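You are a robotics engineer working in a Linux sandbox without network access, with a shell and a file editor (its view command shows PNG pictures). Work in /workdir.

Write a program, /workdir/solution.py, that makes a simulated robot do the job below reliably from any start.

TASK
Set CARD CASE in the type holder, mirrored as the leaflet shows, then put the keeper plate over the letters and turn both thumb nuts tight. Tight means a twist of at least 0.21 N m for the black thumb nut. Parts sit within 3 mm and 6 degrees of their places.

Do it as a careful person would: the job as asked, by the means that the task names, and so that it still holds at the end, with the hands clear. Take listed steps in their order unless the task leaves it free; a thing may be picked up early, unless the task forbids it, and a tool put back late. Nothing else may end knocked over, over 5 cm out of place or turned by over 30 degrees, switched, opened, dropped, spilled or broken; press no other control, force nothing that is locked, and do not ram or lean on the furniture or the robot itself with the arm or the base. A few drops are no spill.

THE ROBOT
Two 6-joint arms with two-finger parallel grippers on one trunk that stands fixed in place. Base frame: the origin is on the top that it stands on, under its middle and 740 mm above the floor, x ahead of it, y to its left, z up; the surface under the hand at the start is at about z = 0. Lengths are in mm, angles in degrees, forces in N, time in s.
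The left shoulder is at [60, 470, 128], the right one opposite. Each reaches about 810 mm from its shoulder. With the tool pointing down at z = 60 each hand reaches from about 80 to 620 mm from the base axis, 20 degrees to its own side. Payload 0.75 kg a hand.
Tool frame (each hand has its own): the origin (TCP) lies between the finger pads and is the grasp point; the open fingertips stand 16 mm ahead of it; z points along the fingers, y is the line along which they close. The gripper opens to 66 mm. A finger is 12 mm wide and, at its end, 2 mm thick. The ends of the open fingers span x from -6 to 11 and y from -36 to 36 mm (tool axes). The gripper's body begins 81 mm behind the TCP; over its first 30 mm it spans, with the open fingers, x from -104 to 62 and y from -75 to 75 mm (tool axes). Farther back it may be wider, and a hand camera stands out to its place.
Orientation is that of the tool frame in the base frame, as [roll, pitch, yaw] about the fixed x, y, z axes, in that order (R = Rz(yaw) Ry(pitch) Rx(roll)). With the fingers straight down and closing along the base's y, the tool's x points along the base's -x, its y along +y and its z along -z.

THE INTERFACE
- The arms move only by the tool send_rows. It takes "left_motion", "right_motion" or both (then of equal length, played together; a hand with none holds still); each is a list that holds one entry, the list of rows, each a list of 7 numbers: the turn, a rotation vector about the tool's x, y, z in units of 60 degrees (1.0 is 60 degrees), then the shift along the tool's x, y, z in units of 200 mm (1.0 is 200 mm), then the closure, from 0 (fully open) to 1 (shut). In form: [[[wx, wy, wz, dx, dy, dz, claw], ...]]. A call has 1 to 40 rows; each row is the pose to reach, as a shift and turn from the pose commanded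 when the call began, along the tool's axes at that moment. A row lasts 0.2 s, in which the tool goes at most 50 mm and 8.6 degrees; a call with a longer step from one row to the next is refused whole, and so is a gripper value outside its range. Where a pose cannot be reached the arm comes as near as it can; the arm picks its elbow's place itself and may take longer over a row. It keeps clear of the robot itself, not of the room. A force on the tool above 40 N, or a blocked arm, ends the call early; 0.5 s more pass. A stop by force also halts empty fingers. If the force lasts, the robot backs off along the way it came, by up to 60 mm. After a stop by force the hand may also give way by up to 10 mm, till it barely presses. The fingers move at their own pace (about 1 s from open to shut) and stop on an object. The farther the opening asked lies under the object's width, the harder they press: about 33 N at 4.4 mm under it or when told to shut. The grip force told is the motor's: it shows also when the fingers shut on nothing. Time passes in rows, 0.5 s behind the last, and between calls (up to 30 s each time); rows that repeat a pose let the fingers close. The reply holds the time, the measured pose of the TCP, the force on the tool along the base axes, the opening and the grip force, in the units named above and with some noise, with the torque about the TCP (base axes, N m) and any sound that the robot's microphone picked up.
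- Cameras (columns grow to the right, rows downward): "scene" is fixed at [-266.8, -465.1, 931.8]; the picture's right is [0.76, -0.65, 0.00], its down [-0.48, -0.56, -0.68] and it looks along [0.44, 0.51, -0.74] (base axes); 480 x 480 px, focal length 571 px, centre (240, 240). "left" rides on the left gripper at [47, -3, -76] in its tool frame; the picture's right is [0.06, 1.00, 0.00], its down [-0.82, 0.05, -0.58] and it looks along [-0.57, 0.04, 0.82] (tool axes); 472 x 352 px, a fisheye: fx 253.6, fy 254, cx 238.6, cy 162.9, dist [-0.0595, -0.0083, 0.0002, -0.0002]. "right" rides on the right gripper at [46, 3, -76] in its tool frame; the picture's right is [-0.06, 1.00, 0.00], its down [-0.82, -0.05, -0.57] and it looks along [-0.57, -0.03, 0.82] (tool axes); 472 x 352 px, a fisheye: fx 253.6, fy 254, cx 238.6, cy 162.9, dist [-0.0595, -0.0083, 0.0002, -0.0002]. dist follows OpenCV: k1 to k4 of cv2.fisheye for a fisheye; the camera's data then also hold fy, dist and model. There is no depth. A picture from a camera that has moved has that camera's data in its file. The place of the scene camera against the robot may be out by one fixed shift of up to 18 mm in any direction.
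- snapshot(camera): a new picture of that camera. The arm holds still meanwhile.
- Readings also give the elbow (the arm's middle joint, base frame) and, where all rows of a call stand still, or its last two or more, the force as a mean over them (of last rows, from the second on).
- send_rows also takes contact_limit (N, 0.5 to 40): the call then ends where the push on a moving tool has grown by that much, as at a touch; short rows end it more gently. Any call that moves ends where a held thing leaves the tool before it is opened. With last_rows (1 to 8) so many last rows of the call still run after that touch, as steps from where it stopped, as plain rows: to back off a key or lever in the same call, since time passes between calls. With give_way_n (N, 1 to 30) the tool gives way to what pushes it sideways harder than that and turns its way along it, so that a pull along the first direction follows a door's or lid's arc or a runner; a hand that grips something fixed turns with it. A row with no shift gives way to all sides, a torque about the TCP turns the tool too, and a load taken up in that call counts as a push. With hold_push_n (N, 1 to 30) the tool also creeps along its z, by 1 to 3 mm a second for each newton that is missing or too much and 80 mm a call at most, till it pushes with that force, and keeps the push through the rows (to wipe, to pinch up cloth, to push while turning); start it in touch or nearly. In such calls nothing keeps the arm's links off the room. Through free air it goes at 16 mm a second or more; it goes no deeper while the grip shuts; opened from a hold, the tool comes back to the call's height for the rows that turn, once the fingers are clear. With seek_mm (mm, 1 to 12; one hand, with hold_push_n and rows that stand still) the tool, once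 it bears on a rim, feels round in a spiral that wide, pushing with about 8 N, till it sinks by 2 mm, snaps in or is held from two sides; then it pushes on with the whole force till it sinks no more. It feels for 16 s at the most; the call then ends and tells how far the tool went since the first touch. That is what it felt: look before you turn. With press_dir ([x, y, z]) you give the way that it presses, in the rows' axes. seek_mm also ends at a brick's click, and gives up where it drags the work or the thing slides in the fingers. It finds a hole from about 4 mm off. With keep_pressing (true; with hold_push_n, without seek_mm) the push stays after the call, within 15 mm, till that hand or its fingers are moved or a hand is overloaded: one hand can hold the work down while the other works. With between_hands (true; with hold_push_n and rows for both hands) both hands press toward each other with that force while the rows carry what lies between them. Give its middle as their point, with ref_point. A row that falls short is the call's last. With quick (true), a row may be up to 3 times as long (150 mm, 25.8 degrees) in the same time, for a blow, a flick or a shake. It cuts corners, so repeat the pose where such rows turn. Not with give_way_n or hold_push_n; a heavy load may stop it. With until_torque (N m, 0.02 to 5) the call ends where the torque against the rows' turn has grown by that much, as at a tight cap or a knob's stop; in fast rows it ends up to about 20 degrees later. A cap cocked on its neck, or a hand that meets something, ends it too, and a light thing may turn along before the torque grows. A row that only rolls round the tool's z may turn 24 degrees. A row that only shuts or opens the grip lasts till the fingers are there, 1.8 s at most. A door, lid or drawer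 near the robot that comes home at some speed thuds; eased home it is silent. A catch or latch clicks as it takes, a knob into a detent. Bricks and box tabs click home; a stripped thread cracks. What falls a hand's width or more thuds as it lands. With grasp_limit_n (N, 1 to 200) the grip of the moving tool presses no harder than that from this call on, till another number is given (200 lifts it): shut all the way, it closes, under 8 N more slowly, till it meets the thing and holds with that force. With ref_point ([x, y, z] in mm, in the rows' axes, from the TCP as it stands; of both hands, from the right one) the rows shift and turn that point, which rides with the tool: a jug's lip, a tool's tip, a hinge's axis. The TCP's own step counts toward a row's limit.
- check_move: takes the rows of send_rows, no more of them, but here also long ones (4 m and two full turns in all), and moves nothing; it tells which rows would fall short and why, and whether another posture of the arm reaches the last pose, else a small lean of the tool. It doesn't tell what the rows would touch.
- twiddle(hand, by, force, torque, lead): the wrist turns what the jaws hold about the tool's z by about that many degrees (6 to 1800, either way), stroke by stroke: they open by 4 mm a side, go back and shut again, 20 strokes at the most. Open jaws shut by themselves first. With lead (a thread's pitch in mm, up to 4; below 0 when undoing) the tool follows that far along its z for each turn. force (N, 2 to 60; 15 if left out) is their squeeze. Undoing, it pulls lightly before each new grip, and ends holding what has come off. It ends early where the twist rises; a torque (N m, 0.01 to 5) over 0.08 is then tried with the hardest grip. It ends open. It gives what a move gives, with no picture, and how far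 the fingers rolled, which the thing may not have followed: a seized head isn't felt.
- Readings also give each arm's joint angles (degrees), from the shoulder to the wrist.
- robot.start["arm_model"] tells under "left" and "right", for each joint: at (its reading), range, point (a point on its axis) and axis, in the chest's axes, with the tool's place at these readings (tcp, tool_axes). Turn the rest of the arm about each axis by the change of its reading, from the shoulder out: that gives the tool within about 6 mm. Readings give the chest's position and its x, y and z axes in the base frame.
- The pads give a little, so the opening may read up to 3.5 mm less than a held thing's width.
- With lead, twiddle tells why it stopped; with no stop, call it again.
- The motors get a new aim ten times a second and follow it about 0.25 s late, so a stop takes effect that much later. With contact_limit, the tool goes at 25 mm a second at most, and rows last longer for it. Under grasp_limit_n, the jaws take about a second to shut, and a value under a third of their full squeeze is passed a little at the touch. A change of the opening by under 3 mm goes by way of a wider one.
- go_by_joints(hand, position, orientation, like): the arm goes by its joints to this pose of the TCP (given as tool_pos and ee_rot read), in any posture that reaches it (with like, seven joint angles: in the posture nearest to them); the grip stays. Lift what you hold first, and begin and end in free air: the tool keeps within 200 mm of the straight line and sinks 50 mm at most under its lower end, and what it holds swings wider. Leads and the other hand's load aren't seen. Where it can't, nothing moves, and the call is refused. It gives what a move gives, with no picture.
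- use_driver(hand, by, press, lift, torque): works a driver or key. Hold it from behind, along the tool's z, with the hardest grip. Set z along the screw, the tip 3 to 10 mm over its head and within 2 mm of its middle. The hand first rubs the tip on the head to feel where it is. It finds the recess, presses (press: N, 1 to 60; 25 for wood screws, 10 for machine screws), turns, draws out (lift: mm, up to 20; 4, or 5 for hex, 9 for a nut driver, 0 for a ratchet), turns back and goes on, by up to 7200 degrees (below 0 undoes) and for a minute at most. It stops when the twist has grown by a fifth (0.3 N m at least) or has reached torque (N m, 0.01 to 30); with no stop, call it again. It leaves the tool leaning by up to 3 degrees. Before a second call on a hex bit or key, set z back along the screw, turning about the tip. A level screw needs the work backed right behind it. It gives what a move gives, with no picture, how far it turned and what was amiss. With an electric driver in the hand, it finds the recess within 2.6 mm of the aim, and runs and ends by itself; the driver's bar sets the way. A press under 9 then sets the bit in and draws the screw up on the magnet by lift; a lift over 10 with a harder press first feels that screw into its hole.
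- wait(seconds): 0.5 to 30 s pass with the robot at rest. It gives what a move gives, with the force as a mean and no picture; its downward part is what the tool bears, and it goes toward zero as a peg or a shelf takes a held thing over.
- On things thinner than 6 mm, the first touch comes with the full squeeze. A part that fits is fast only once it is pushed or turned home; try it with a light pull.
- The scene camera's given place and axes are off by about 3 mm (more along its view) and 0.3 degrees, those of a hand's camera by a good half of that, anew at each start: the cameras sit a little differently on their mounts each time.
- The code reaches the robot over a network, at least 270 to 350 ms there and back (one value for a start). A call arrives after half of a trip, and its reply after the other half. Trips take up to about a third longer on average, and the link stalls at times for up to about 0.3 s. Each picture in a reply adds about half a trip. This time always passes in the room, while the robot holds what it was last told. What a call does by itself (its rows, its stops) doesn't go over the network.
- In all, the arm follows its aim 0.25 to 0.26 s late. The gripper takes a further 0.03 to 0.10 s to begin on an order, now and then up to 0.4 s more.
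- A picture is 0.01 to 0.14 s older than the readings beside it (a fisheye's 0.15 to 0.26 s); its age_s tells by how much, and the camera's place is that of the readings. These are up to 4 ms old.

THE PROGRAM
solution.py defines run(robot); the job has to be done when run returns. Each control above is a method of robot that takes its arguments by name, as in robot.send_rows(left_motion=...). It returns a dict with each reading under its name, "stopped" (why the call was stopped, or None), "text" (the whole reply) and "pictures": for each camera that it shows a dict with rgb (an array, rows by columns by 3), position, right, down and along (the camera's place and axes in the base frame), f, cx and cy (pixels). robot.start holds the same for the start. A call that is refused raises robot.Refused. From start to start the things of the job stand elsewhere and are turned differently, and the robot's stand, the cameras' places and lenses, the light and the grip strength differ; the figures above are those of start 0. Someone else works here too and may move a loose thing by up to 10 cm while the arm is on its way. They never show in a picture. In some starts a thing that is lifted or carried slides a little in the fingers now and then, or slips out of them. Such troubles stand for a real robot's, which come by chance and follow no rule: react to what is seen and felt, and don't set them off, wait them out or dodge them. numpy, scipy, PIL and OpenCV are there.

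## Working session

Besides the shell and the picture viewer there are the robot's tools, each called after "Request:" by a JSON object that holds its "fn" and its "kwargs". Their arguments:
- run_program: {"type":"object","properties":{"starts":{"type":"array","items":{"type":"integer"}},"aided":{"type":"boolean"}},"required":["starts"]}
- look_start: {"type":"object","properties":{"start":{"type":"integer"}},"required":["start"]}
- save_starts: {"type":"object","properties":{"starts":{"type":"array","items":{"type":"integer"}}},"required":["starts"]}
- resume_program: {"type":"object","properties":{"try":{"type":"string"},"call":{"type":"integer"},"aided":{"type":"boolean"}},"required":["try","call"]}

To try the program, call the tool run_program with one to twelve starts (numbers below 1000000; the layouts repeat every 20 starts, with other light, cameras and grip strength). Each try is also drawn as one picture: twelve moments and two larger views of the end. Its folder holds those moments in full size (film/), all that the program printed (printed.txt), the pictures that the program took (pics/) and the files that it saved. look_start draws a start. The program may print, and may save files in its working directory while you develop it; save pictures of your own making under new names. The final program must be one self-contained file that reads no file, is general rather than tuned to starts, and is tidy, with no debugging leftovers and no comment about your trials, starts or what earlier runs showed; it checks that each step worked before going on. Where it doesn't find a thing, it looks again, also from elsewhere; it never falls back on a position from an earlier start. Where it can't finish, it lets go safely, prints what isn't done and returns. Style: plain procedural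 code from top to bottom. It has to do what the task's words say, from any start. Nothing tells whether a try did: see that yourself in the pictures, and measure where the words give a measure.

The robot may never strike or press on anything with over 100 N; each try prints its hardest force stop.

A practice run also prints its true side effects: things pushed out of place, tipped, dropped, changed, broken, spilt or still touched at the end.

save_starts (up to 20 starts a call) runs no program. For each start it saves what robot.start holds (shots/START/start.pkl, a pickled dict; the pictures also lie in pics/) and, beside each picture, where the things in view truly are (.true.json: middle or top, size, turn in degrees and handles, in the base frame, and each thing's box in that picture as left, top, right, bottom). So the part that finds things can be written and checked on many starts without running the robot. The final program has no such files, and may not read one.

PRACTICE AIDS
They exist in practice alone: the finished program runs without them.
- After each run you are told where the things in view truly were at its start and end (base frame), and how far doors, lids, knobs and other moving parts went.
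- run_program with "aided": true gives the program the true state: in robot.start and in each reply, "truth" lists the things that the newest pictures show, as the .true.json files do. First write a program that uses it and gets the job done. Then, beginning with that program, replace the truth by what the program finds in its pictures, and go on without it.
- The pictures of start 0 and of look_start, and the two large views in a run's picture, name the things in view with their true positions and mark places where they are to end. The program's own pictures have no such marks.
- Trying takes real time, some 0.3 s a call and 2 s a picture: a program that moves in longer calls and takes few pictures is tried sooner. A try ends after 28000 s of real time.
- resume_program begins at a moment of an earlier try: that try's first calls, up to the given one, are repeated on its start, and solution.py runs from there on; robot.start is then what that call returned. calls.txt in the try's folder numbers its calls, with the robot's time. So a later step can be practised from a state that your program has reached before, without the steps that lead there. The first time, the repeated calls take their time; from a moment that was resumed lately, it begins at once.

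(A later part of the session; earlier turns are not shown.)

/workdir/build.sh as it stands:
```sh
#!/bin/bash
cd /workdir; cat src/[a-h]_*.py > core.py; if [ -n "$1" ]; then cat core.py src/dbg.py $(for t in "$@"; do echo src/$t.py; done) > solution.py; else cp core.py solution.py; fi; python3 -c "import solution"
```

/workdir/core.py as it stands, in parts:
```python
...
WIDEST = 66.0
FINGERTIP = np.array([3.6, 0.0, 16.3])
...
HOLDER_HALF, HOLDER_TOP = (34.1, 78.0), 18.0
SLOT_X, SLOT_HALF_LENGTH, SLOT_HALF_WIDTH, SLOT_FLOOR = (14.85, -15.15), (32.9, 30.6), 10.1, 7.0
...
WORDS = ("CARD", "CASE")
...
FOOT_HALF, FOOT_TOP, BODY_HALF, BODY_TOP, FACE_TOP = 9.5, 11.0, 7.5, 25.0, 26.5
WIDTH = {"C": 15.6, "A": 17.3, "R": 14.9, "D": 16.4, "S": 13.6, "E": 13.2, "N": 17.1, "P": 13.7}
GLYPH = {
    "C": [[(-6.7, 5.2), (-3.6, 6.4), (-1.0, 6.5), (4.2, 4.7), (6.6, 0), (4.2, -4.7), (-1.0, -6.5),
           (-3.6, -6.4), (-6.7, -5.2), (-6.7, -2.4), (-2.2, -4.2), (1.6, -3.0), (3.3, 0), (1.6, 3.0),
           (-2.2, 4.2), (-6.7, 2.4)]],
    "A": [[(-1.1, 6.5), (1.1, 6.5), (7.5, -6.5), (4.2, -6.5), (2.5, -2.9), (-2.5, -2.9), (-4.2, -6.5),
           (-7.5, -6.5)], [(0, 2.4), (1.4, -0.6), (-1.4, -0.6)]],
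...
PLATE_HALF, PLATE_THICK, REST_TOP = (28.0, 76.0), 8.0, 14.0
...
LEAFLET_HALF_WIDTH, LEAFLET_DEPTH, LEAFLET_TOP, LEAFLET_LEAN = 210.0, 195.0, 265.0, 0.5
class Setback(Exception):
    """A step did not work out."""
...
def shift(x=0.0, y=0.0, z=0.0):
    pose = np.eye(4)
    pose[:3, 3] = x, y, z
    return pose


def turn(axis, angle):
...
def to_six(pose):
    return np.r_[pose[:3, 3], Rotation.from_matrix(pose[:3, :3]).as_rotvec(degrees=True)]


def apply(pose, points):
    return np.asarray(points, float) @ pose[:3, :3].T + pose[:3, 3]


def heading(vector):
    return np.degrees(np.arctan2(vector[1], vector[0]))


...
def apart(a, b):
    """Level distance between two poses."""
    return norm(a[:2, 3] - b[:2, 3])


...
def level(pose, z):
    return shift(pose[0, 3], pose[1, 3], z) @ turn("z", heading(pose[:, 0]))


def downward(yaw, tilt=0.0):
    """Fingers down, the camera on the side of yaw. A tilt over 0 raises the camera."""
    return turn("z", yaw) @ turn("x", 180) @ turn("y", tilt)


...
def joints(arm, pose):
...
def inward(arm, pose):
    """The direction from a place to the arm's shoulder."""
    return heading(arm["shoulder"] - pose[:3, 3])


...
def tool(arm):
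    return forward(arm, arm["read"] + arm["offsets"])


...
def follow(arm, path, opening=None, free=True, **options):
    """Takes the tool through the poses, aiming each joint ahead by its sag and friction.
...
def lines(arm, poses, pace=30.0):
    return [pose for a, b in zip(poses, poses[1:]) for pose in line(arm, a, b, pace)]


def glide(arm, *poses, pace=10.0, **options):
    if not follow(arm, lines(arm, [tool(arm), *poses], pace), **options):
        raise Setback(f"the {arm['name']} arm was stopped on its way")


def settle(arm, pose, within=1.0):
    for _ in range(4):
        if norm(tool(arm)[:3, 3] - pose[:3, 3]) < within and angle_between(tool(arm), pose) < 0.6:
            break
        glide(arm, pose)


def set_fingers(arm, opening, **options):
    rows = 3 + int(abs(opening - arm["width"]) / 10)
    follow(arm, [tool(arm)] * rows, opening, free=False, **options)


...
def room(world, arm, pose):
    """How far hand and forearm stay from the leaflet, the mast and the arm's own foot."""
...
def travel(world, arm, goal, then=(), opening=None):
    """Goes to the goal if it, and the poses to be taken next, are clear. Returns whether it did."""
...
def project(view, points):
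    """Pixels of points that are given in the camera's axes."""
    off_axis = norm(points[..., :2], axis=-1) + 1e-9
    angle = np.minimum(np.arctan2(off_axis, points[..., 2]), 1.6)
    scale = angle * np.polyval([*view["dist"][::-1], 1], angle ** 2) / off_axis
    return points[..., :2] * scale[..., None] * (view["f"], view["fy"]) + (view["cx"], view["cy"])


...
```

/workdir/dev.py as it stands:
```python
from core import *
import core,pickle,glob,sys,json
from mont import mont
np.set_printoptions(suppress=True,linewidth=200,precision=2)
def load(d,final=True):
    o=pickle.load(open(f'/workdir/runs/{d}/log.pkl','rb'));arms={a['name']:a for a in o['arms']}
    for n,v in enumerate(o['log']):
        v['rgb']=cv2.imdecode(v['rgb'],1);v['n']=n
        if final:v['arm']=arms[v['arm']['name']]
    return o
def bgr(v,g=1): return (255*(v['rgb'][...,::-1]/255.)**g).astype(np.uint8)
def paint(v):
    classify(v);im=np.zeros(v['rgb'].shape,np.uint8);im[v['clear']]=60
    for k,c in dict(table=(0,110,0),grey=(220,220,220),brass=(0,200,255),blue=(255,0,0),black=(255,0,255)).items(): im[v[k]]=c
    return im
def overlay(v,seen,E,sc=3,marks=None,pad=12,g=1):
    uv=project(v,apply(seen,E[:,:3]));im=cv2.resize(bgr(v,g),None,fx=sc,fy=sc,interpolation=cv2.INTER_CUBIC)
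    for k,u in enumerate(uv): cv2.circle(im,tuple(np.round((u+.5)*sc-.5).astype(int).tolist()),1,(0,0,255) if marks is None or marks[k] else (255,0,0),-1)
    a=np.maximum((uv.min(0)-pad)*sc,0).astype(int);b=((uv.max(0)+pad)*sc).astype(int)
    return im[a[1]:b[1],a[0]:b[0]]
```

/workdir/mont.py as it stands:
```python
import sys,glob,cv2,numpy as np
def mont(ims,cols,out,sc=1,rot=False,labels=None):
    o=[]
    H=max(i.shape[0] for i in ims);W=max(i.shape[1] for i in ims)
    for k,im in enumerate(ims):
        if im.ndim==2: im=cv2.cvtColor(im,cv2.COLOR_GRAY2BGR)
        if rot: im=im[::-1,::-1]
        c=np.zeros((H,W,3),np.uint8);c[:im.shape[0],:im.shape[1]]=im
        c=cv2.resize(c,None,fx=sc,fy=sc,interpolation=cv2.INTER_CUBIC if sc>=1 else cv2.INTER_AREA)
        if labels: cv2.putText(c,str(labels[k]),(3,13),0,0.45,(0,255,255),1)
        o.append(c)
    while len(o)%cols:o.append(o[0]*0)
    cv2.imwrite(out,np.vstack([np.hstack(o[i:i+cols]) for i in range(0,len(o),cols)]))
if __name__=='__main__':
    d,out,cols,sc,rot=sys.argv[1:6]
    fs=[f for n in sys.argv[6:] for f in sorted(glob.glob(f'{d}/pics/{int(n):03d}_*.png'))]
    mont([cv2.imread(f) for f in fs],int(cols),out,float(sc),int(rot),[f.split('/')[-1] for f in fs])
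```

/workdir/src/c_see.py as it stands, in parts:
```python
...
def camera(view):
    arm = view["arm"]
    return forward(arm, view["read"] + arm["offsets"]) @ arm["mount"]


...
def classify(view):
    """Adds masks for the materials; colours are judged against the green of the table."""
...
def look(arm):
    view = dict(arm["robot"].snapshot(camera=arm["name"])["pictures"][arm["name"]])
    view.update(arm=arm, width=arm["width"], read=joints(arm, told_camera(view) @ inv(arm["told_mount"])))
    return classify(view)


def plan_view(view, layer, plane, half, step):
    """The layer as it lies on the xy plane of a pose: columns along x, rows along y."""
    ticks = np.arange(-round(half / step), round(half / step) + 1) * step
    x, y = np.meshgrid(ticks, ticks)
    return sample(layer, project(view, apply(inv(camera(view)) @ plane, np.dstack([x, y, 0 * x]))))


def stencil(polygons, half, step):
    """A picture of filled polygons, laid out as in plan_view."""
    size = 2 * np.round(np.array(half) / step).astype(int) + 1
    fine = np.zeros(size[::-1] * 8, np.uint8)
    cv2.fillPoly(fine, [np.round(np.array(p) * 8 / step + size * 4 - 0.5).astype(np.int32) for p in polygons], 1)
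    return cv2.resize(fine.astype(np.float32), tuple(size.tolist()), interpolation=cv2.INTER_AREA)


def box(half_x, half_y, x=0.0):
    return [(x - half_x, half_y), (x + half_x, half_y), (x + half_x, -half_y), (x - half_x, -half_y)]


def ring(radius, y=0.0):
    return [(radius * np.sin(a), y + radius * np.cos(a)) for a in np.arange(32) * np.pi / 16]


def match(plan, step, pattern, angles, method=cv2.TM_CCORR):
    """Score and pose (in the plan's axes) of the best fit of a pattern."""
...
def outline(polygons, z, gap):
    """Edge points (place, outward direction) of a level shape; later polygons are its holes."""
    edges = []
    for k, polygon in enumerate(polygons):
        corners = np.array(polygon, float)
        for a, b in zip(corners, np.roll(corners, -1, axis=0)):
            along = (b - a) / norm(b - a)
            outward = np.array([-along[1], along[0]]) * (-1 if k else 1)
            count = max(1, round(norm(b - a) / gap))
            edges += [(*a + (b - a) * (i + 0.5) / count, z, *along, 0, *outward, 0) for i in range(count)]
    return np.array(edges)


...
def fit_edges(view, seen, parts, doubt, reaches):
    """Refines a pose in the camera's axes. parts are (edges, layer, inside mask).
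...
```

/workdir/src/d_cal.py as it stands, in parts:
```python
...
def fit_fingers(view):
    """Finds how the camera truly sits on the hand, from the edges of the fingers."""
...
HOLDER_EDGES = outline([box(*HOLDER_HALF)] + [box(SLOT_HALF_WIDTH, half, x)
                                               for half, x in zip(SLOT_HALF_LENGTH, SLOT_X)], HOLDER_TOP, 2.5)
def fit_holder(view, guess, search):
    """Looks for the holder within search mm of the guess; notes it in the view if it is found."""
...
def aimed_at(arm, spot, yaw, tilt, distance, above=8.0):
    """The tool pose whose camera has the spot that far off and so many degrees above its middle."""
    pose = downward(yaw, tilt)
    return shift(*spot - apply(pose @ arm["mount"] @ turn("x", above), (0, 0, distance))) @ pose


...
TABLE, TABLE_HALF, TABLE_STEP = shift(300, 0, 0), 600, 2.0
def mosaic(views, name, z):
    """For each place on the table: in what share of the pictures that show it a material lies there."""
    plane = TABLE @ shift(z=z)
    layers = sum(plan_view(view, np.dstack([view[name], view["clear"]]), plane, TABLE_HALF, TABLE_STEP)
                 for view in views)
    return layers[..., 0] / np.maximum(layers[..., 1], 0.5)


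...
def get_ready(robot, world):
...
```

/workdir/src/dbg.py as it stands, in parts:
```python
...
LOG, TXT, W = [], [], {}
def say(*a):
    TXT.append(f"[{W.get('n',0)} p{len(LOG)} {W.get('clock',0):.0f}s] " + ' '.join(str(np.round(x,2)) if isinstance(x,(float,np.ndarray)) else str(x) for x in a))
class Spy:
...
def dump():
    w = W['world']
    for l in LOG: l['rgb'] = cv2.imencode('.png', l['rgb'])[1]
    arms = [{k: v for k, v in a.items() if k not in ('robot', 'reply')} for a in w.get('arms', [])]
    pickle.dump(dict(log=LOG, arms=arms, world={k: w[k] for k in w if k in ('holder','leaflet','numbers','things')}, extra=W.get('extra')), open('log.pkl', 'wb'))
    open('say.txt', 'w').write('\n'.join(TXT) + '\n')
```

```bash
cd /workdir && python3 - <<'EOF'
s=open('src/c_see.py').read()
s=s.replace('''        corners = np.array(polygon, float)
''','''        corners = np.array(polygon, float)
        sense = np.sign(cv2.contourArea(corners.astype(np.float32), oriented=True)) * (1 if k else -1)
''').replace("np.array([-along[1], along[0]]) * (-1 if k else 1)","sense * np.array([-along[1], along[0]])")
open('src/c_see.py','w').write(s)
EOF
cat > src/e_things.py <<'EOF'
# ---------------------------------------------------------------------------------------------
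# Finding the things

def off_box(pose, half, point):
    """How far a point lies outside a level rectangle."""
    return norm(np.maximum(abs(apply(inv(pose), point)[:2]) - half, 0))


def blobs(world, views):
    """Rough places of the letter blocks and of the nuts that stand on the bare table."""
    found = []
    bare = (mosaic(views, "table", 10) > 0.3).astype(np.float32)
    for sort, names, z, radius in (("letter", ["brass"], 13, 10), ("nut", ["black", "grey"], 10, 13)):
        core = cv2.GaussianBlur(sum(mosaic(views, name, z) for name in names), (0, 0), radius / 2 / TABLE_STEP)
        rim = stencil([ring(radius + 16), ring(radius + 9)], (32, 32), TABLE_STEP)
        peaks = (core == ndimage.maximum_filter(core, 11)) & (core > 0.45)
        peaks &= cv2.filter2D(bare, -1, rim / rim.sum()) > 0.4
        for row, column in sorted(np.argwhere(peaks).tolist(), key=lambda at: -core[at[0], at[1]]):
            pose = TABLE @ shift(column * TABLE_STEP - TABLE_HALF, row * TABLE_STEP - TABLE_HALF)
            point = pose[:3, 3]
            if (off_box(world["holder"], (12, 96), point) > 3 and norm(point) > 55 and -60 < point[0] < 620
                    and off_box(world["leaflet"] @ shift(200), (200, LEAFLET_HALF_WIDTH), point) > 0
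                    and all(apart(pose, other["pose"]) > 16 for other in found)):
                found.append({"sort": sort, "kind": None, "pose": pose})
    return found


def peer(world, spot, distance=150.0, arms=None):
    """Yields pictures of a spot from one side after another, the best placed first."""
    for arm in arms or sorted(world["arms"], key=lambda arm: norm(arm["shoulder"] - spot)):
        for swing in (0, 45, -45, 90, -90):
            for tilt in (20, 0, -20):
                pose = aimed_at(arm, spot, inward(arm, shift(*spot)) + swing, tilt, distance)
                if travel(world, arm, pose, opening=WIDEST):
                    yield look(arm)
                    break


def match_glyph(view, guess, kinds, search, angles):
    """For each kind of letter: score, kind and pose of its best fit near the guess; the best first."""
    plan = plan_view(view, view["rgb"][..., 0] * view["clear"], guess @ shift(z=FACE_TOP), search + 10, 0.5)
    fits = []
    for kind in kinds:
        pattern = cv2.GaussianBlur(stencil(GLYPH[kind], (WIDTH[kind] / 2, BODY_HALF), 0.5), (0, 0), 1.0)
        score, pose = match(plan, 0.5, pattern, angles, cv2.TM_CCOEFF_NORMED)
        fits.append((score, kind, guess @ pose))
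    return sorted(fits, key=lambda fit: -fit[0])


def fit_letter(view, kind, guess, doubt):
    edges = outline(GLYPH[kind], FACE_TOP, 1.0)
    seen, _, share = fit_edges(view, inv(camera(view)) @ guess, [(edges, view["light"], view["clear"])],
                               doubt, (2, 2, 1.5, 1.5))
    return camera(view) @ seen, share


def read_letter(view, thing, search=12):
    """Reads the letter that stands near the thing's last known place. Returns whether there is one."""
    fits = match_glyph(view, level(thing["pose"], 0), GLYPH, search, range(0, 360, 6))
    view["fits"] = [(round(score, 2), kind) for score, kind, _ in fits[:3]]
    score, kind, pose = fits[0]
    if score < 0.65 or score - fits[1][0] < 0.05 or thing["kind"] not in (None, kind):
        return False
    thing["kind"], thing["pose"] = kind, fit_letter(view, kind, pose, (2, 2, 0.01, 0.01, 0.01, 5))[0]
    return True


def take_stock(world):
    world["things"] = blobs(world, world["views"])
    plan = 2 * mosaic(world["views"], "blue", REST_TOP + PLATE_THICK) - mosaic(world["views"], "grey", 22)
    pattern = 2 * stencil([box(*PLATE_HALF)], (44, 92), TABLE_STEP) - 1
    world["plate"] = {"sort": "plate", "pose": TABLE @ match(plan, TABLE_STEP, pattern, range(-90, 90, 4))[1]
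                      @ shift(z=REST_TOP)}
    for thing in sorted(world["things"], key=lambda thing: thing["pose"][1, 3]):
        if thing["sort"] == "letter":
            any(read_letter(view, thing) for view in peer(world, apply(thing["pose"], (0, 0, FACE_TOP))))


EOF
cat > src/f_handle.py <<'EOF'
# ---------------------------------------------------------------------------------------------
# Handling

HOVER = 58.0


def above(pose, height):
    return shift(z=height) @ pose


def grip_at(z, yaw, tilt, width, opening, back=0.0):
    """A grip: the tool's pose in the thing's axes, with the fingertips at height z."""
    pose = turn("z", yaw) @ shift(back, 0, z) @ downward(0, tilt) @ shift(*-FINGERTIP)
    return {"pose": pose, "width": width, "opening": opening}


def carrying_grips(thing):
    spans = (2 * BODY_HALF, WIDTH[thing["kind"]])
    return [grip_at(14.5, 90 * k, tilt, spans[k % 2], spans[k % 2] + 12)
            for tilt in (0, -12, 12, -25) for k in (0, 2, 1, 3)]


def setting_grips(thing, arm):
    back = max(0.0, 7.5 - WIDTH[thing["kind"]] / 2)
    return [grip_at(14.5, 90 + 90 * arm["side"], tilt, 2 * BODY_HALF, 27, back) for tilt in (-10, -4)]


def elbow_room(world, thing, point):
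    """How far a point on the table is from everything but this thing."""
    gaps = [norm(other["pose"][:2, 3] - point[:2]) - 13 for other in world["things"] if other is not thing]
    return min(*gaps, off_box(world["holder"], HOLDER_HALF, point), off_box(world["holder"], (12, 96), point),
               off_box(world["plate"]["pose"], PLATE_HALF, point), norm(point[:2]) - 45)


def pick(world, arm, thing, grips):
    """Lifts the thing with the first grip that the arm can take. Returns its pose in the hand, or None."""
    for grip in grips:
        goal = thing["pose"] @ grip["pose"]
        if travel(world, arm, above(goal, HOVER), [above(goal, -6)], grip["opening"]):
            break
    else:
        return None
    if not read_letter(look(arm), thing):
        raise Setback("the letter is not where it was")
    goal = thing["pose"] @ grip["pose"]
    glide(arm, above(goal, 18))
    settle(arm, above(goal, 18), 2.0)
    glide(arm, goal, pace=6)
    settle(arm, goal)
    set_fingers(arm, 0.0)
    held = inv(tool(arm)) @ thing["pose"]
    held[1, 3] = 0.0
    held[:3, :3] = grip["pose"][:3, :3].T
    glide(arm, above(goal, HOVER + 5))
    return held


def free_place(world, thing, giver, grip, taker, wanted):
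    """A place on the table where one arm can set the thing down and the other take it as wanted."""
    spots = [shift(x, y) for x in range(110, 460, 15) for y in range(-300, 301, 15)]
    gaps = [elbow_room(world, thing, spot[:3, 3]) for spot in spots]
    costs = [max(norm(arm["shoulder"] - spot[:3, 3]) for arm in (giver, taker)) / 10 - min(gap, 45)
             + apart(spot, thing["pose"]) / 20 for spot, gap in zip(spots, gaps)]
    for k in np.argsort(costs)[:250]:
        if gaps[k] > 27 and norm(spots[k][:2, 3]) > 135:
            places = [spots[k] @ turn("z", yaw) for yaw in range(0, 360, 30)]
            for place in sorted(places, key=lambda place: abs(joints(taker, place @ wanted["pose"])[5])):
                if all(room(world, arm, above(place @ hold["pose"], height)) > 25
                       for arm, hold in ((giver, grip), (taker, wanted)) for height in (0, HOVER + 20)):
                    return place
    return None


def put_down(world, arm, thing, held, place):
    goal = place @ inv(held)
    if not travel(world, arm, above(goal, HOVER), [goal]):
        raise Setback("no way to the free place")
    look(arm)
    glide(arm, above(goal, 6))
    glide(arm, above(goal, -1.5), pace=3, free=False)
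    set_fingers(arm, arm["width"] + 12)
    thing["pose"] = level(tool(arm) @ held, 0)
    glide(arm, above(tool(arm), HOVER))


def fetch(world, thing, taker, grips):
    """Gets the thing into the taker's hand, by way of a free place if it can't take it where it is."""
    for _ in range(3):
        held = pick(world, taker, thing, grips)
        if held is not None:
            return held
        givers = sorted(world["arms"], key=lambda arm: norm(arm["shoulder"] - thing["pose"][:3, 3]))
        for giver, grip in ((giver, grip) for giver in givers for grip in carrying_grips(thing)):
            if room(world, giver, thing["pose"] @ grip["pose"]) > 10:
                place = free_place(world, thing, giver, grip, taker, grips[0])
                held = None if place is None else pick(world, giver, thing, [grip])
                if held is not None:
                    put_down(world, giver, thing, held, place)
                    break
    raise Setback("out of reach")


EOF
cat > src/g_job.py <<'EOF'
# ---------------------------------------------------------------------------------------------
# Setting the type

def seats(arm):
    """The letters' places in the holder's axes, in the order of setting: each row from its far end."""
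    for word, x, half in zip(WORDS, SLOT_X, SLOT_HALF_LENGTH):
        filled = -half
        for rank, kind in enumerate(word[::arm["side"]]):
            pose = shift(x, arm["side"] * (filled + WIDTH[kind] / 2), SLOT_FLOOR) @ turn("z", -90)
            yield {"kind": kind, "pose": pose, "last": rank == len(word) - 1}
            filled += WIDTH[kind]


def holder_from(world, view):
    """The holder's pose as this hand sees it from where it is now."""
    if not fit_holder(view, world["holder"], 0):
        return world["holder"]
    top = camera(view) @ view["holder"][0] @ shift(z=HOLDER_TOP)
    return level(top, top[2, 3] - HOLDER_TOP)


def insert(world, arm, thing, held, seat):
    holder, rim = world["holder"], HOLDER_TOP - SLOT_FLOOR

    def at(across, back, up, lean=0.0):
        spot = seat["pose"][:3, 3] + (across, arm["side"] * back, up)
        return holder @ shift(*spot) @ turn("y", lean) @ turn("z", -90) @ inv(held)

    def tell(tag):
        six = to_six(inv(holder @ shift(*seat["pose"][:3, 3])) @ tool(arm) @ held @ turn("z", 90))
        say(tag, six * (1, arm["side"], 1, 1, 1, 1), np.array(arm["reply"][arm["name"] + "_wrist_force"]), arm["width"])

    if not travel(world, arm, at(-2, 5, 55)):
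        raise Setback("no way to the holder")
    glide(arm, at(-2, 5, 33, 3.5))
    view = look(arm)
    holder = holder_from(world, view)
    say("holder", seat["kind"], view["share"], to_six(inv(world["holder"]) @ holder))
    settle(arm, at(-2, 5, 33, 3.5), 1.5)
    glide(arm, at(-2, 5, rim + 3, 3.5), pace=6)
    settle(arm, at(-2, 5, rim + 3, 3.5))
    tell("over")
    back = 5
    if seat["last"]:
        back = -3
        glide(arm, at(-2, back, rim + 3, 3.5), pace=2, free=False)
        tell("touch")
    glide(arm, at(-2, back, rim - 3, 3.5), pace=2, free=False)
    tell("press")
    follow(arm, lines(arm, [at(-2, back, rim - 3, 3.5), at(4, back, rim - 4, 3.5)], 1), free=False)
    tell("sweep")
    glide(arm, at(1, back, -1, 1), pace=2, free=False)
    tell("down")
    look(arm)
    glide(arm, at(0, -2.5, 1, 0), pace=2, free=False)
    tell("pack")
    set_fingers(arm, 22)
    tell("open")
    glide(arm, above(tool(arm), 20), pace=5)
    glide(arm, at(0, 0, 55))
    look(arm)
    thing["pose"], thing["set"] = holder @ seat["pose"], True


EOF
cat > src/t2.py <<'EOF'
def truth_near(p):
    return min(W['truth'], key=lambda t: norm(np.array(t['centre'][:2]) - p[:2, 3]))
def run(robot):
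    world = W['world'] = {}
    try:
        get_ready(Spy(robot), world)
        say('holder', world['numbers'][:3])
        take_stock(world)
        say([(t['kind'], t['pose'][:2, 3].round().tolist(), round(heading(t['pose'][:, 0]))) for t in world['things']])
        arm = min(world['arms'], key=lambda a: norm(a['shoulder'] - world['holder'][:3, 3]))
        for seat in seats(arm):
            thing = [t for t in world['things'] if t['kind'] == seat['kind'] and not t.get('set')][0]
            held = fetch(world, thing, arm, setting_grips(thing, arm))
            say('held', held[:3, 3], arm['width'])
            insert(world, arm, thing, held, seat)
            t = truth_near(thing['pose']); say('TRUTH', t['name'][13], t['centre'], t['yaw'], t['tilt'], t['foot_top_z'])
    except Exception:
        say(traceback.format_exc()); print(TXT[-1][-100:])
    dump()
EOF
./build.sh t2 && python3 -c "
from dev import *
for s in (0,7,11,3):
    o=load(f'010_start{s}');V=[classify(v) for v in o['log'][:10]]
    print([(t['sort'][0],t['pose'][:2,3].astype(int).tolist()) for t in blobs(o['world'],V)])
"
```

```text
[('l', [314, 68]), ('l', [296, -12]), ('l', [304, 330]), ('l', [172, -46]), ('l', [98, 66]), ('l', [126, 158]), ('l', [210, -128]), ('l', [122, -124]), ('l', [186, 436]), ('l', [230, 366]), ('n', [90, 378]), ('n', [258, -50]), ('n', [326, 248]), ('n', [48, 430]), ('n', [470, -162]), ('n', [496, -600]), ('n', [404, -600]), ('n', [434, -136]), ('n', [138, -600])]
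[('l', [300, 278]), ('l', [260, -136]), ('l', [270, 226]), ('l', [106, 44]), ('l', [64, 90]), ('l', [200, -180]), ('l', [156, -178]), ('l', [174, 186]), ('l', [154, 256]), ('l', [224, 292]), ('n', [92, 380]), ('n', [168, -104]), ('n', [328, 76]), ('n', [602, 400]), ('n', [548, 342]), ('n', [432, -176]), ('n', [566, -270]), ('n', [552, -260]), ('n', [574, -256]), ('n', [538, -248]), ('n', [560, -246]), ('n', [588, -246]), ('n', [574, -238]), ('n', [526, -236]), ('n', [546, -234]), ('n', [560, -226]), ('n', [514, -224]), ('n', [534, -222])]
[('l', [184, 6]), ('l', [204, 234]), ('l', [170, 196]), ('l', [68, 46]), ('l', [36, 106]), ('l', [78, 132]), ('l', [186, -146]), ('l', [144, -126]), ('l', [110, -228]), ('l', [80, -154]), ('n', [138, 502]), ('n', [142, -490]), ('n', [180, 324]), ('n', [160, -240]), ('n', [434, 128]), ('n', [504, -472]), ('n', [-54, 62]), ('n', [494, 154]), ('n', [508, 164]), ('n', [482, 168]), ('n', [496, 176]), ('n', [516, 178])]
[('l', [400, 238]), ('l', [418, 54]), ('l', [388, 128]), ('l', [432, 262]), ('l', [388, -64]), ('l', [300, -100]), ('l', [312, -222]), ('l', [316, 370]), ('l', [282, 284]), ('l', [212, -240]), ('n', [78, 376]), ('n', [112, -266]), ('n', [500, 230])]
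```

```bash
cd /workdir && python3 - <<'EOF'
s=open('src/e_things.py').read()
a=s.index('        core = cv2.Gauss');b=s.index('        for row, column')
s=s[:a]+'''        layer = sum(mosaic(views, name, z) for name in names)
        rim = stencil([ring(radius + 16), ring(radius + 9)], (32, 32), TABLE_STEP)
        core = cv2.GaussianBlur(layer, (0, 0), radius / 2 / TABLE_STEP) - cv2.filter2D(layer, -1, rim / rim.sum())
        peaks = (core == ndimage.maximum_filter(core, 11)) & (core > 0.45)
        peaks &= cv2.filter2D(bare, -1, rim / rim.sum()) > 0.4
'''+s[b:]
s=s.replace('''                    and all(apart(pose, other''','''                    and all(norm(point[:2] - arm["shoulder"][:2]) > 108 for arm in world["arms"]) and abs(point[1]) < 570
                    and all(apart(pose, other''')
open('src/e_things.py','w').write(s)
EOF
./build.sh t2 && python3 -c "
from dev import *
for s in (0,7,11,3):
    o=load(f'010_start{s}');V=[classify(v) for v in o['log'][:10]];B=blobs(o['world'],V)
    print(len(B),[(t['sort'][0],t['pose'][:2,3].astype(int).tolist()) for t in B[10:]])
"
```

```text
Traceback (most recent call last):
  File "<string>", line 4, in <module>
    o=load(f'010_start{s}');V=[classify(v) for v in o['log'][:10]];B=blobs(o['world'],V)
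                                                                     ~~~~~^^^^^^^^^^^^^^
  File "/workdir/core.py", line 679, in blobs
    and all(norm(point[:2] - arm["shoulder"][:2]) > 108 for arm in world["arms"]) and abs(point[1]) < 570
                                                                   ~~~~~^^^^^^^^
KeyError: 'arms'
```

Request:
{"fn": "run_program", "kwargs": {"starts": [0,7,3], "aided": true}}

```text
start 0: the program ran to its end; ended at 422 s after 218 calls; force stops 0; side effects: none; picture: runs/011_start0/film.png
truly, at the start (base frame, mm): brass letter c block middle [128.0, 160.0, 13.0], turned -141.0 degrees; brass letter a block middle [102.0, 69.0, 13.0], turned 142.0 degrees; brass letter r block middle [188.0, 445.0, 13.0], turned 13.0 degrees; brass letter d block middle [123.0, -121.0, 13.0], turned 70.0 degrees; brass letter c block middle [319.0, 71.0, 13.0], turned 107.0 degrees; brass letter a block middle [300.0, -9.0, 13.0], turned -175.0 degrees; brass letter s block middle [175.0, -43.0, 13.0], turned -72.0 degrees; brass letter e block middle [233.0, 368.0, 13.0], turned -156.0 degrees; blue keeper plate middle [268.0, -257.0, 18.0], turned -4.0 degrees; black thumb nut middle [260.0, -46.0, 8.0], turned -177.0 degrees; black thumb nut middle [329.0, 252.0, 8.0], turned 96.0 degrees; brass letter n block middle [310.0, 335.0, 13.0], turned -94.0 degrees; plate rest middle [268.0, -257.0, 7.0], turned -95.0 degrees; leaflet middle [489.0, 102.0, 133.0], turned -94.0 degrees; brass letter p block middle [215.0, -125.0, 13.0], turned -85.0 degrees
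truly, at the end (base frame, mm): brass letter c block middle [128.0, 160.0, 13.0], turned -141.0 degrees; brass letter a block middle [102.0, 69.0, 13.0], turned 142.0 degrees; brass letter r block middle [245.0, 108.0, 19.0], turned -90.0 degrees; brass letter d block middle [153.0, 64.0, 13.0], turned -60.0 degrees; brass letter c block middle [245.0, 75.0, 19.0], turned -90.0 degrees; brass letter a block middle [245.0, 91.0, 19.0], turned -90.0 degrees; brass letter s block middle [175.0, -43.0, 13.0], turned -72.0 degrees; blue keeper plate middle [268.0, -257.0, 18.0], turned -4.0 degrees; black thumb nut middle [260.0, -46.0, 8.0], turned -177.0 degrees; brass letter p block middle [215.0, -125.0, 13.0], turned -85.0 degrees; plate rest middle [268.0, -257.0, 7.0], turned -95.0 degrees; leaflet middle [489.0, 102.0, 133.0], turned -94.0 degrees
 raise Setback("the letter is not where it was")
<run_path>.Setback: the letter is not where it was

start 7: the program ran to its end; ended at 534 s after 276 calls; force stops 0; side effects: none; picture: runs/011_start7/film.png
truly, at the start (base frame, mm): brass letter c block middle [183.0, 190.0, 13.0], turned 101.0 degrees; brass letter a block middle [279.0, 231.0, 13.0], turned 153.0 degrees; brass letter r block middle [162.0, 259.0, 13.0], turned 59.0 degrees; brass letter d block middle [117.0, 51.0, 13.0], turned 170.0 degrees; brass letter c block middle [275.0, -132.0, 13.0], turned -154.0 degrees; brass letter a block middle [170.0, -174.0, 13.0], turned 76.0 degrees; brass letter s block middle [75.0, 93.0, 13.0], turned 28.0 degrees; brass letter e block middle [234.0, 296.0, 13.0], turned -171.0 degrees; blue keeper plate middle [134.0, -296.0, 18.0], turned 33.0 degrees; black thumb nut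 middle [181.0, -101.0, 8.0], turned 112.0 degrees; black thumb nut middle [339.0, 82.0, 8.0], turned 145.0 degrees; leaflet middle [504.0, 62.0, 133.0], turned -95.0 degrees; brass letter n block middle [310.0, 285.0, 13.0], turned -94.0 degrees; brass letter p block middle [215.0, -175.0, 13.0], turned -85.0 degrees; plate rest middle [134.0, -296.0, 7.0], turned -58.0 degrees
truly, at the end (base frame, mm): brass letter c block middle [215.0, 27.0, 19.0], turned -90.0 degrees; brass letter a block middle [245.0, 35.0, 19.0], turned -90.0 degrees; brass letter r block middle [245.0, 51.0, 19.0], turned -90.0 degrees; brass letter d block middle [245.0, 69.0, 19.0], turned -90.0 degrees; brass letter c block middle [252.0, 19.0, 32.0], turned -90.0 degrees; brass letter a block middle [132.0, 102.0, 13.0], turned -59.0 degrees; brass letter s block middle [75.0, 93.0, 13.0], turned 28.0 degrees; brass letter e block middle [234.0, 296.0, 13.0], turned -171.0 degrees; blue keeper plate middle [134.0, -296.0, 18.0], turned 33.0 degrees; black thumb nut middle [181.0, -101.0, 8.0], turned 112.0 degrees; black thumb nut middle [339.0, 82.0, 8.0], turned 145.0 degrees; brass letter p block middle [215.0, -175.0, 13.0], turned -85.0 degrees; plate rest middle [134.0, -296.0, 7.0], turned -58.0 degrees; leaflet middle [504.0, 62.0, 133.0], turned -95.0 degrees
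 raise Setback("the letter is not where it was")
<run_path>.Setback: the letter is not where it was

start 3: the program ran to its end; ended at 528 s after 267 calls; force stops 0; side effects: type sort1 is still touched; picture: runs/011_start3/film.png
truly, at the start (base frame, mm): brass letter c block middle [444.0, 260.0, 13.0], turned -84.0 degrees; brass letter a block middle [308.0, -103.0, 13.0], turned 90.0 degrees; brass letter r block middle [395.0, -67.0, 13.0], turned 152.0 degrees; brass letter d block middle [426.0, 50.0, 13.0], turned -171.0 degrees; brass letter c block middle [217.0, -241.0, 13.0], turned 67.0 degrees; brass letter a block middle [399.0, 125.0, 13.0], turned -97.0 degrees; brass letter s block middle [329.0, 370.0, 13.0], turned -102.0 degrees; brass letter e block middle [292.0, 285.0, 13.0], turned 27.0 degrees; blue keeper plate middle [446.0, -355.0, 18.0], turned -11.0 degrees; black thumb nut middle [509.0, 227.0, 8.0], turned 149.0 degrees; black thumb nut middle [115.0, -268.0, 8.0], turned -51.0 degrees; brass letter n block middle [410.0, 235.0, 13.0], turned -94.0 degrees; brass letter p block middle [315.0, -225.0, 13.0], turned -85.0 degrees; plate rest middle [446.0, -355.0, 7.0], turned -102.0 degrees; leaflet middle [651.0, 17.0, 133.0], turned -90.0 degrees
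truly, at the end (base frame, mm): brass letter c block middle [345.0, -25.0, 19.0], turned -90.0 degrees; brass letter a block middle [307.0, -104.0, 75.0], turned 90.0 degrees; brass letter r block middle [345.0, 8.0, 19.0], turned -90.0 degrees; brass letter d block middle [345.0, 25.0, 19.0], turned -90.0 degrees; brass letter c block middle [315.0, -23.0, 19.0], turned -90.0 degrees; brass letter a block middle [345.0, -9.0, 19.0], turned -90.0 degrees; blue keeper plate middle [446.0, -355.0, 18.0], turned -11.0 degrees; black thumb nut middle [509.0, 227.0, 8.0], turned 149.0 degrees; black thumb nut middle [115.0, -268.0, 8.0], turned -51.0 degrees; brass letter p block middle [315.0, -225.0, 13.0], turned -85.0 degrees; plate rest middle [446.0, -355.0, 7.0], turned -102.0 degrees; leaflet middle [651.0, 17.0, 133.0], turned -90.0 degrees
put_down
    raise Setback("no way to the free place")
<run_path>.Setback: no way to the free place
```

```bash
cd /workdir; sed -i 's/    return o$/    o["world"]["arms"]=o["arms"];return o/' dev.py; cat runs/011_start7/say.txt | grep -v "^  \|Traceback" | sed 's/  */ /g' | cut -c1-260; echo; grep -v "^  \|Traceback\|open\|pack" runs/011_start3/say.txt | sed 's/  */ /g'| cut -c1-260 | tail -48
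```

```text
[64 p23 127s] holder [223.9 46.14 -0.58]
[95 p33 181s] [('N', [306.0, 280.0], -96), ('D', [110.0, 48.0], 169), ('C', [266.0, -136.0], -150), ('A', [275.0, 226.0], 151), ('S', [69.0, 91.0], 29), ('P', [205.0, -179.0], -85), ('A', [160.0, -178.0], 74), ('C', [178.0, 187.0], 96), ('R', [158.0, 256.0], 5
[124 p36 242s] held [ 6.76 0. 30.63] 13.9
[128 p37 246s] holder C 0.41 [ 0.33 0.22 -0.39 0. 0. -0.03]
[134 p37 255s] over [-1.4 6.06 14.66 0.2 3.45 -0.18] [ 0. 0.2 -1.3] 13.9
[135 p37 257s] press [-0.04 3.32 12.29 -0.3 3.16 -0.01] [0.5 0.1 8.4] 13.9
[136 p37 260s] sweep [ 2.13 0.48 12.46 -1.03 3.37 -0.35] [-4.2 6.7 3.8] 13.9
[137 p37 262s] down [ 3.52 -1.17 12.12 -1.79 0.7 -0.04] [-0.2 0.4 14.3] 13.9
[139 p38 266s] pack [ 4.83 -5.57 12.31 -1.47 -0.48 0.08] [-1.6 6. 8.2] 13.9
[140 p38 267s] open [ 2.95 -5.83 10.7 -1.25 -0.49 0.08] [ 0.7 0.3 -1.9] 21.8
[143 p39 271s] TRUTH c [252.0, 19.0, 32.0] -90.0 0 [18.0, 45.0]
[152 p40 290s] held [ 5. 0. 30.53] 14.0
[156 p41 298s] holder A 0.44 [ 0.38 -0.01 -0.24 0. 0. 0.07]
[158 p41 302s] over [-2.13 4.82 13.84 -0.06 3.39 0.04] [-1.1 3. -0.1] 14.0
[159 p41 304s] press [-1.86 4.47 8.23 0.05 3.38 0.07] [ 1.2 -0.6 1.6] 14.0
[160 p41 307s] sweep [-1.71 4.14 6.81 0.24 3.68 -0.26] [-3.6 3.5 -0.1] 14.0
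[161 p41 309s] down [-1.65 3.84 -0.87 0.19 1.34 -0.08] [ 2.5 -5.3 -0.2] 14.0
[163 p42 311s] pack [-1.2 -1.59 0.46 0.11 0.25 0.1 ] [-3.3 6.4 -0.9] 14.0
[164 p42 313s] open [-1.63 -1.33 0.56 0.23 0.25 0.29] [ 0. 0.5 -0.7] 22.0
[167 p43 317s] TRUTH a [245.0, 38.0, 19.0] -90.0 0 [6.0, 33.0]
[178 p44 339s] held [ 6.61 0. 30.58] 13.9
[182 p45 348s] holder R 0.38 [ 0.19 0.21 -0.32 0. 0. 0.04]
[183 p45 350s] over [-1.61 4.45 14.14 -0.06 3.3 -0.31] [ 0.2 -1.7 1.9] 13.9
[184 p45 352s] press [-1.26 4.95 8.9 -0.05 3.18 -0.15] [ 0.2 -1. 1.5] 13.9
[185 p45 355s] sweep [-1.6 4.64 6.27 0.14 3.97 -0.2 ] [-4.5 5.1 1.2] 13.9
[186 p45 357s] down [-1.23 2.86 -0.49 0.11 1.37 0.17] [ 1.1 -3.7 0.8] 13.9
[188 p46 359s] pack [-1.17 -1.98 -0.43 0.23 0.48 0.03] [-3.3 6.2 0.1] 13.9
[189 p46 361s] open [-1.4 -2.96 0.7 0.13 0.68 0.18] [-0.6 0.8 1.4] 21.8
[192 p47 365s] TRUTH r [245.0, 56.0, 19.0] -90.0 0 [6.0, 33.0]
[201 p48 382s] held [ 6.21 0. 30.5 ] 14.0
[205 p49 389s] holder D 0.35 [ 0.4 0.23 -0.08 0. 0. -0.02]
[206 p49 392s] over [-1.86 4.52 13.87 -0.21 3.57 -0.05] [-0.2 -1. 1.5] 14.0
[207 p49 394s] touch [-1.74 -1.26 13.1 0.42 3.67 0.11] [-2.2 6.3 0. ] 14.0
[208 p49 396s] press [-1.42 -2.26 6.68 0.43 3.66 0.15] [-0.1 -0.7 1.3] 14.0
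[209 p49 398s] sweep [-1.59 -3.09 5.4 0.51 4.15 -0.24] [-5.4 4.6 1.1] 14.0
[210 p49 400s] down [-1.56 -3.73 -0.44 0.07 1.65 -0.1 ] [ 2.1 -5.1 -0.5] 14.0
[212 p50 402s] pack [-1.38 -2.53 0.62 -0.12 0.35 -0.23] [ 3.6 -6.5 -2.2] 14.0
[213 p50 404s] open [-1.2 -2. 0.71 0.09 0.35 0.06] [-1.2 1.2 -0.5] 22.0
[216 p51 408s] TRUTH d [245.0, 69.0, 19.0] -90.0 0 [6.0, 33.0]
[240 p54 457s] held [ 6.42 0. 30.08] 13.9
[244 p55 463s] holder C 0.38 [ 0.36 0.72 -0.38 0. 0. -0.01]
[247 p55 468s] over [-1.95 4.99 14.4 0.17 3.54 -0.14] [0.1 1.8 0.5] 13.9
[248 p55 470s] press [-1.44 4.52 8.88 0.08 3.53 0.1 ] [ 0.2 -0.8 0.9] 13.9
[249 p55 472s] sweep [-1.65 3.44 7.12 -0.03 3.62 -0.51] [-4.2 4.5 0.8] 13.9
[250 p55 474s] down [-1.29 3.27 0.01 -0.09 1.21 -0.38] [ 0.1 -1.4 2.8] 13.9
[252 p56 477s] pack [-1.32 -1.29 0.59 0.23 0.42 -0.35] [-2.5 6.2 0. ] 13.9
[253 p56 478s] open [-1.12 -1.29 0.59 0.23 0.42 -0.45] [-0.6 1.9 0. ] 21.8
[256 p57 483s] TRUTH c [215.0, 27.0, 19.0] -90.0 0 [6.0, 33.0]
<run_path>.Setback: the letter is not where it was


[61 p22 127s] holder [329.57 1.68 0.78]
[92 p32 182s] [('A', [397.0, 128.0], -96), ('D', [425.0, 53.0], -170), ('R', [395.0, -65.0], 151), ('A', [308.0, -102.0], 91), ('N', [406.0, 238.0], -95), ('P', [316.0, -224.0], -83), ('C', [441.0, 263.0], -85), ('S', [323.0, 372.0], -99), ('E', [288.0, 286.0]
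[101 p33 199s] held [ 7.27 0. 30.13] 18.0
[105 p34 205s] holder C 0.46 [-0.13 -0.18 0.31 0. 0. 0.04]
[111 p34 214s] over [-0.31 4.98 11.46 -0.15 3.36 0.23] [ 5.1 -7.4 -1.2] 18.0
[112 p34 216s] press [-1.13 6.62 8.66 0.35 3.74 0.16] [-4.8 8. 1.5] 18.0
[113 p34 219s] sweep [ 1.43 4.51 8.12 0.34 3.85 -0.19] [-6.6 9.5 -1.2] 18.0
[114 p34 221s] down [ 1.72 5.63 -1.62 -0.05 1.27 0.04] [ 5.9 -9.2 -0.4] 18.0
[120 p36 230s] TRUTH c [345.0, -25.0, 19.0] -90.0 0 [6.0, 33.0]
[128 p37 244s] held [ 5.98 0. 30.58] 14.2
[132 p38 249s] holder A 0.5 [-0.4 0.07 -0. 0. 0. 0.08]
[136 p38 255s] over [-2.26 4.51 14.31 -0.09 3.55 0.22] [ 0.8 -1.2 1.5] 14.2
[137 p38 257s] press [-2.52 4.88 9.71 -0.09 3.55 -0.05] [ 2.3 -3.3 6.6] 14.2
[138 p38 260s] sweep [ 1.91 5.55 6.01 -0.01 3.84 -0.21] [-6.6 7.9 0. ] 14.2
[139 p38 262s] down [ 1.53 5.5 -1.55 0.02 1.06 0.12] [ 6. -8.2 -1.3] 14.2
[145 p40 271s] TRUTH a [345.0, -8.0, 19.0] -90.0 0 [6.0, 33.0]
[169 p43 334s] held [ 5.76 0. 30.51] 14.2
[173 p44 339s] holder R 0.42 [-0. -0.06 -0.11 0. 0. 0.07]
[174 p44 342s] over [-2.37 5.21 13.15 -0.03 3.44 -0.17] [-0.5 -1.1 1.4] 14.2
[175 p44 344s] press [-1.24 5.27 11.22 0.07 3.24 -0.12] [ 2.7 -2.4 7.2] 14.2
[176 p44 346s] sweep [ 1.54 4.97 6.65 0.05 3.83 -0.03] [-5.6 7.5 -0.2] 14.2
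[177 p44 348s] down [1.11 6.31 0.17 0.19 0.95 0.22] [ 5.2 -7.7 -1.1] 14.2
[183 p46 357s] TRUTH r [345.0, 8.0, 19.0] -90.0 0 [6.0, 33.0]
[193 p47 376s] held [ 6.34 0. 30.49] 14.2
[197 p48 383s] holder D 0.38 [-0.16 -0.28 -0.04 0. 0. 0. ]
[200 p48 388s] over [-2.42 4.47 13.94 -0.17 3.44 -0.24] [ 5.2 -8.1 -2.3] 14.2
[201 p48 390s] touch [-2.04 -3.2 13.69 -0.05 3.54 -0.19] [-4. 6. -0.9] 14.2
[202 p48 392s] press [-2.34 -3.02 10.46 -0.25 3.44 -0.05] [ 1.3 -0.7 9.8] 14.2
[203 p48 394s] sweep [ 0.67 -3.17 11.22 0.03 3.54 -0.49] [-7.4 10.3 3.7] 14.2
[204 p48 397s] down [ 1.16 -3.29 10.35 -0.95 0.78 -0.06] [ 2.4 -3.1 5.8] 14.2
[210 p50 406s] TRUTH d [345.0, 25.0, 19.0] -90.0 0 [6.0, 33.0]
[237 p53 472s] held [ 5.59 0. 30.43] 14.2
[241 p54 477s] holder C 0.45 [-0.01 0.04 0.23 0. 0. -0.02]
[243 p54 481s] over [-1.28 5.32 14.49 -0.05 3.54 -0.13] [0.1 0.2 1.3] 14.2
[244 p54 483s] press [-0.37 3.32 11.56 -0.55 3.44 0.2 ] [ 1.8 -3.8 8.5] 14.2
[245 p54 486s] sweep [ 1.58 4.17 5.52 0.14 3.53 -0.31] [-6.1 7.7 -0.6] 14.2
[246 p54 488s] down [ 1.58 3.42 0.24 -0.13 1.15 0.04] [ 5.2 -8.9 -0.2] 14.2
[252 p56 496s] TRUTH c [315.0, -23.0, 19.0] -90.0 0 [6.0, 33.0]
[267 p57 528s] check_move STOP None [('right hand would fall short', 'row 29, 30, 31, 32, 33, 34, 35, 36 (row 29: joint 6 at its end (1 is at the shoulder); short by 3.0 mm and 161.0 degrees; another posture of the arm reaches the')]
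<run_path>.Setback: no way to the free place
```

```bash
cd /workdir && cat >> dev.py <<'EOF'
def finger_pts(w):
    P=np.vstack([np.linspace(a,b,n) for a,b,n in (((-1.29,-0.07,16.3),(-19.39,4.96,-34),20),((-1.29,-0.07,16.3),(8.59,-0.07,16.3),5),((8.59,1.84,16.3),(16.54,19.59,-24),20))])+(0,w/2,0)
    return np.vstack([P,P*(1,-1,1)])
def dots(v,sets,sc=3,box=(150,20,330,200),g=.7):
    im=cv2.resize(bgr(v,g),None,fx=sc,fy=sc,interpolation=cv2.INTER_CUBIC)
    for X,c in zip(sets,((0,0,255),(255,0,0),(0,255,0),(255,0,255))):
        for u in project(v,X): cv2.circle(im,tuple(np.round((u+.5)*sc-.5).astype(int).tolist()),1,c,-1)
    return im[box[1]*sc:box[3]*sc,box[0]*sc:box[2]*sc]
EOF
python3 -c "
from dev import *
ims=[]
for s,ns in ((7,(36,37,38,39)),(3,(37,38,49,50))):
    o=load(f'011_start{s}')
    for a in o['arms']: print(a['name'],to_six(a['finger_mount']@inv(a['told_mount'])),to_six(a['mount']@inv(a['finger_mount'])))
    for n in ns:
        v=classify(o['log'][n])
        ims.append(dots(v,[apply(inv(v['arm']['mount']),finger_pts(v['width'])),apply(inv(camera(v))@o['world']['holder'],HOLDER_EDGES[:,:3])],2,(130,0,350,220)))
    print([(round(f[0],2),to_six(f[1]@inv(v['arm']['told_mount']))[:3]) for v in o['log'][:5] for f in [fit_fingers(classify(v))]])
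mont(ims,4,'v/a.png',.9)
"; grep 'sweep' runs/011_start0/say.txt
```

```text
left [ 0.95  2.55 -2.14 -0.    0.    0.  ] [-0.77 -0.04 -0.15 -0.11 -0.21 -0.  ]
right [ 0.3   1.78 -0.76 -0.   -0.    0.  ] [-0.6  -0.19 -0.18 -0.16 -0.24  0.01]
[(np.float64(0.94), array([ 0.92,  2.56, -2.05])), (np.float64(1.0), array([ 0.95,  2.55, -2.14])), (np.float64(0.94), array([ 0.92,  2.53, -2.09])), (np.float64(0.98), array([ 0.96,  2.56, -2.26])), (np.float64(1.0), array([ 0.93,  2.54, -2.12]))]
left [ 1.29 -0.53 -2.59 -0.    0.   -0.  ] [ 0.62  0.21  0.14 -0.01  0.2  -0.  ]
right [-0.05 -0.01 -0.31 -0.    0.    0.  ] [ 0.03 -0.13 -0.13 -0.13 -0.02 -0.  ]
[(np.float64(0.98), array([ 1.29, -0.52, -2.55])), (np.float64(0.99), array([ 1.31, -0.54, -2.61])), (np.float64(0.92), array([ 1.29, -0.53, -2.58])), (np.float64(1.0), array([ 1.29, -0.53, -2.59])), (np.float64(0.98), array([ 1.29, -0.53, -2.56]))]
[114 p33 230s] sweep [-0.95  3.84  7.67  0.44  3.76 -0.47] [-6.   5.3  0.3] 13.9
[142 p37 278s] sweep [-0.82  4.87  5.67  0.22  3.75 -0.4 ] [-6.8  6.1  0.1] 18.0
[188 p43 356s] sweep [-1.03  4.8   5.4   0.17  3.68 -0.8 ] [-5.6  5.   0.5] 13.9
```

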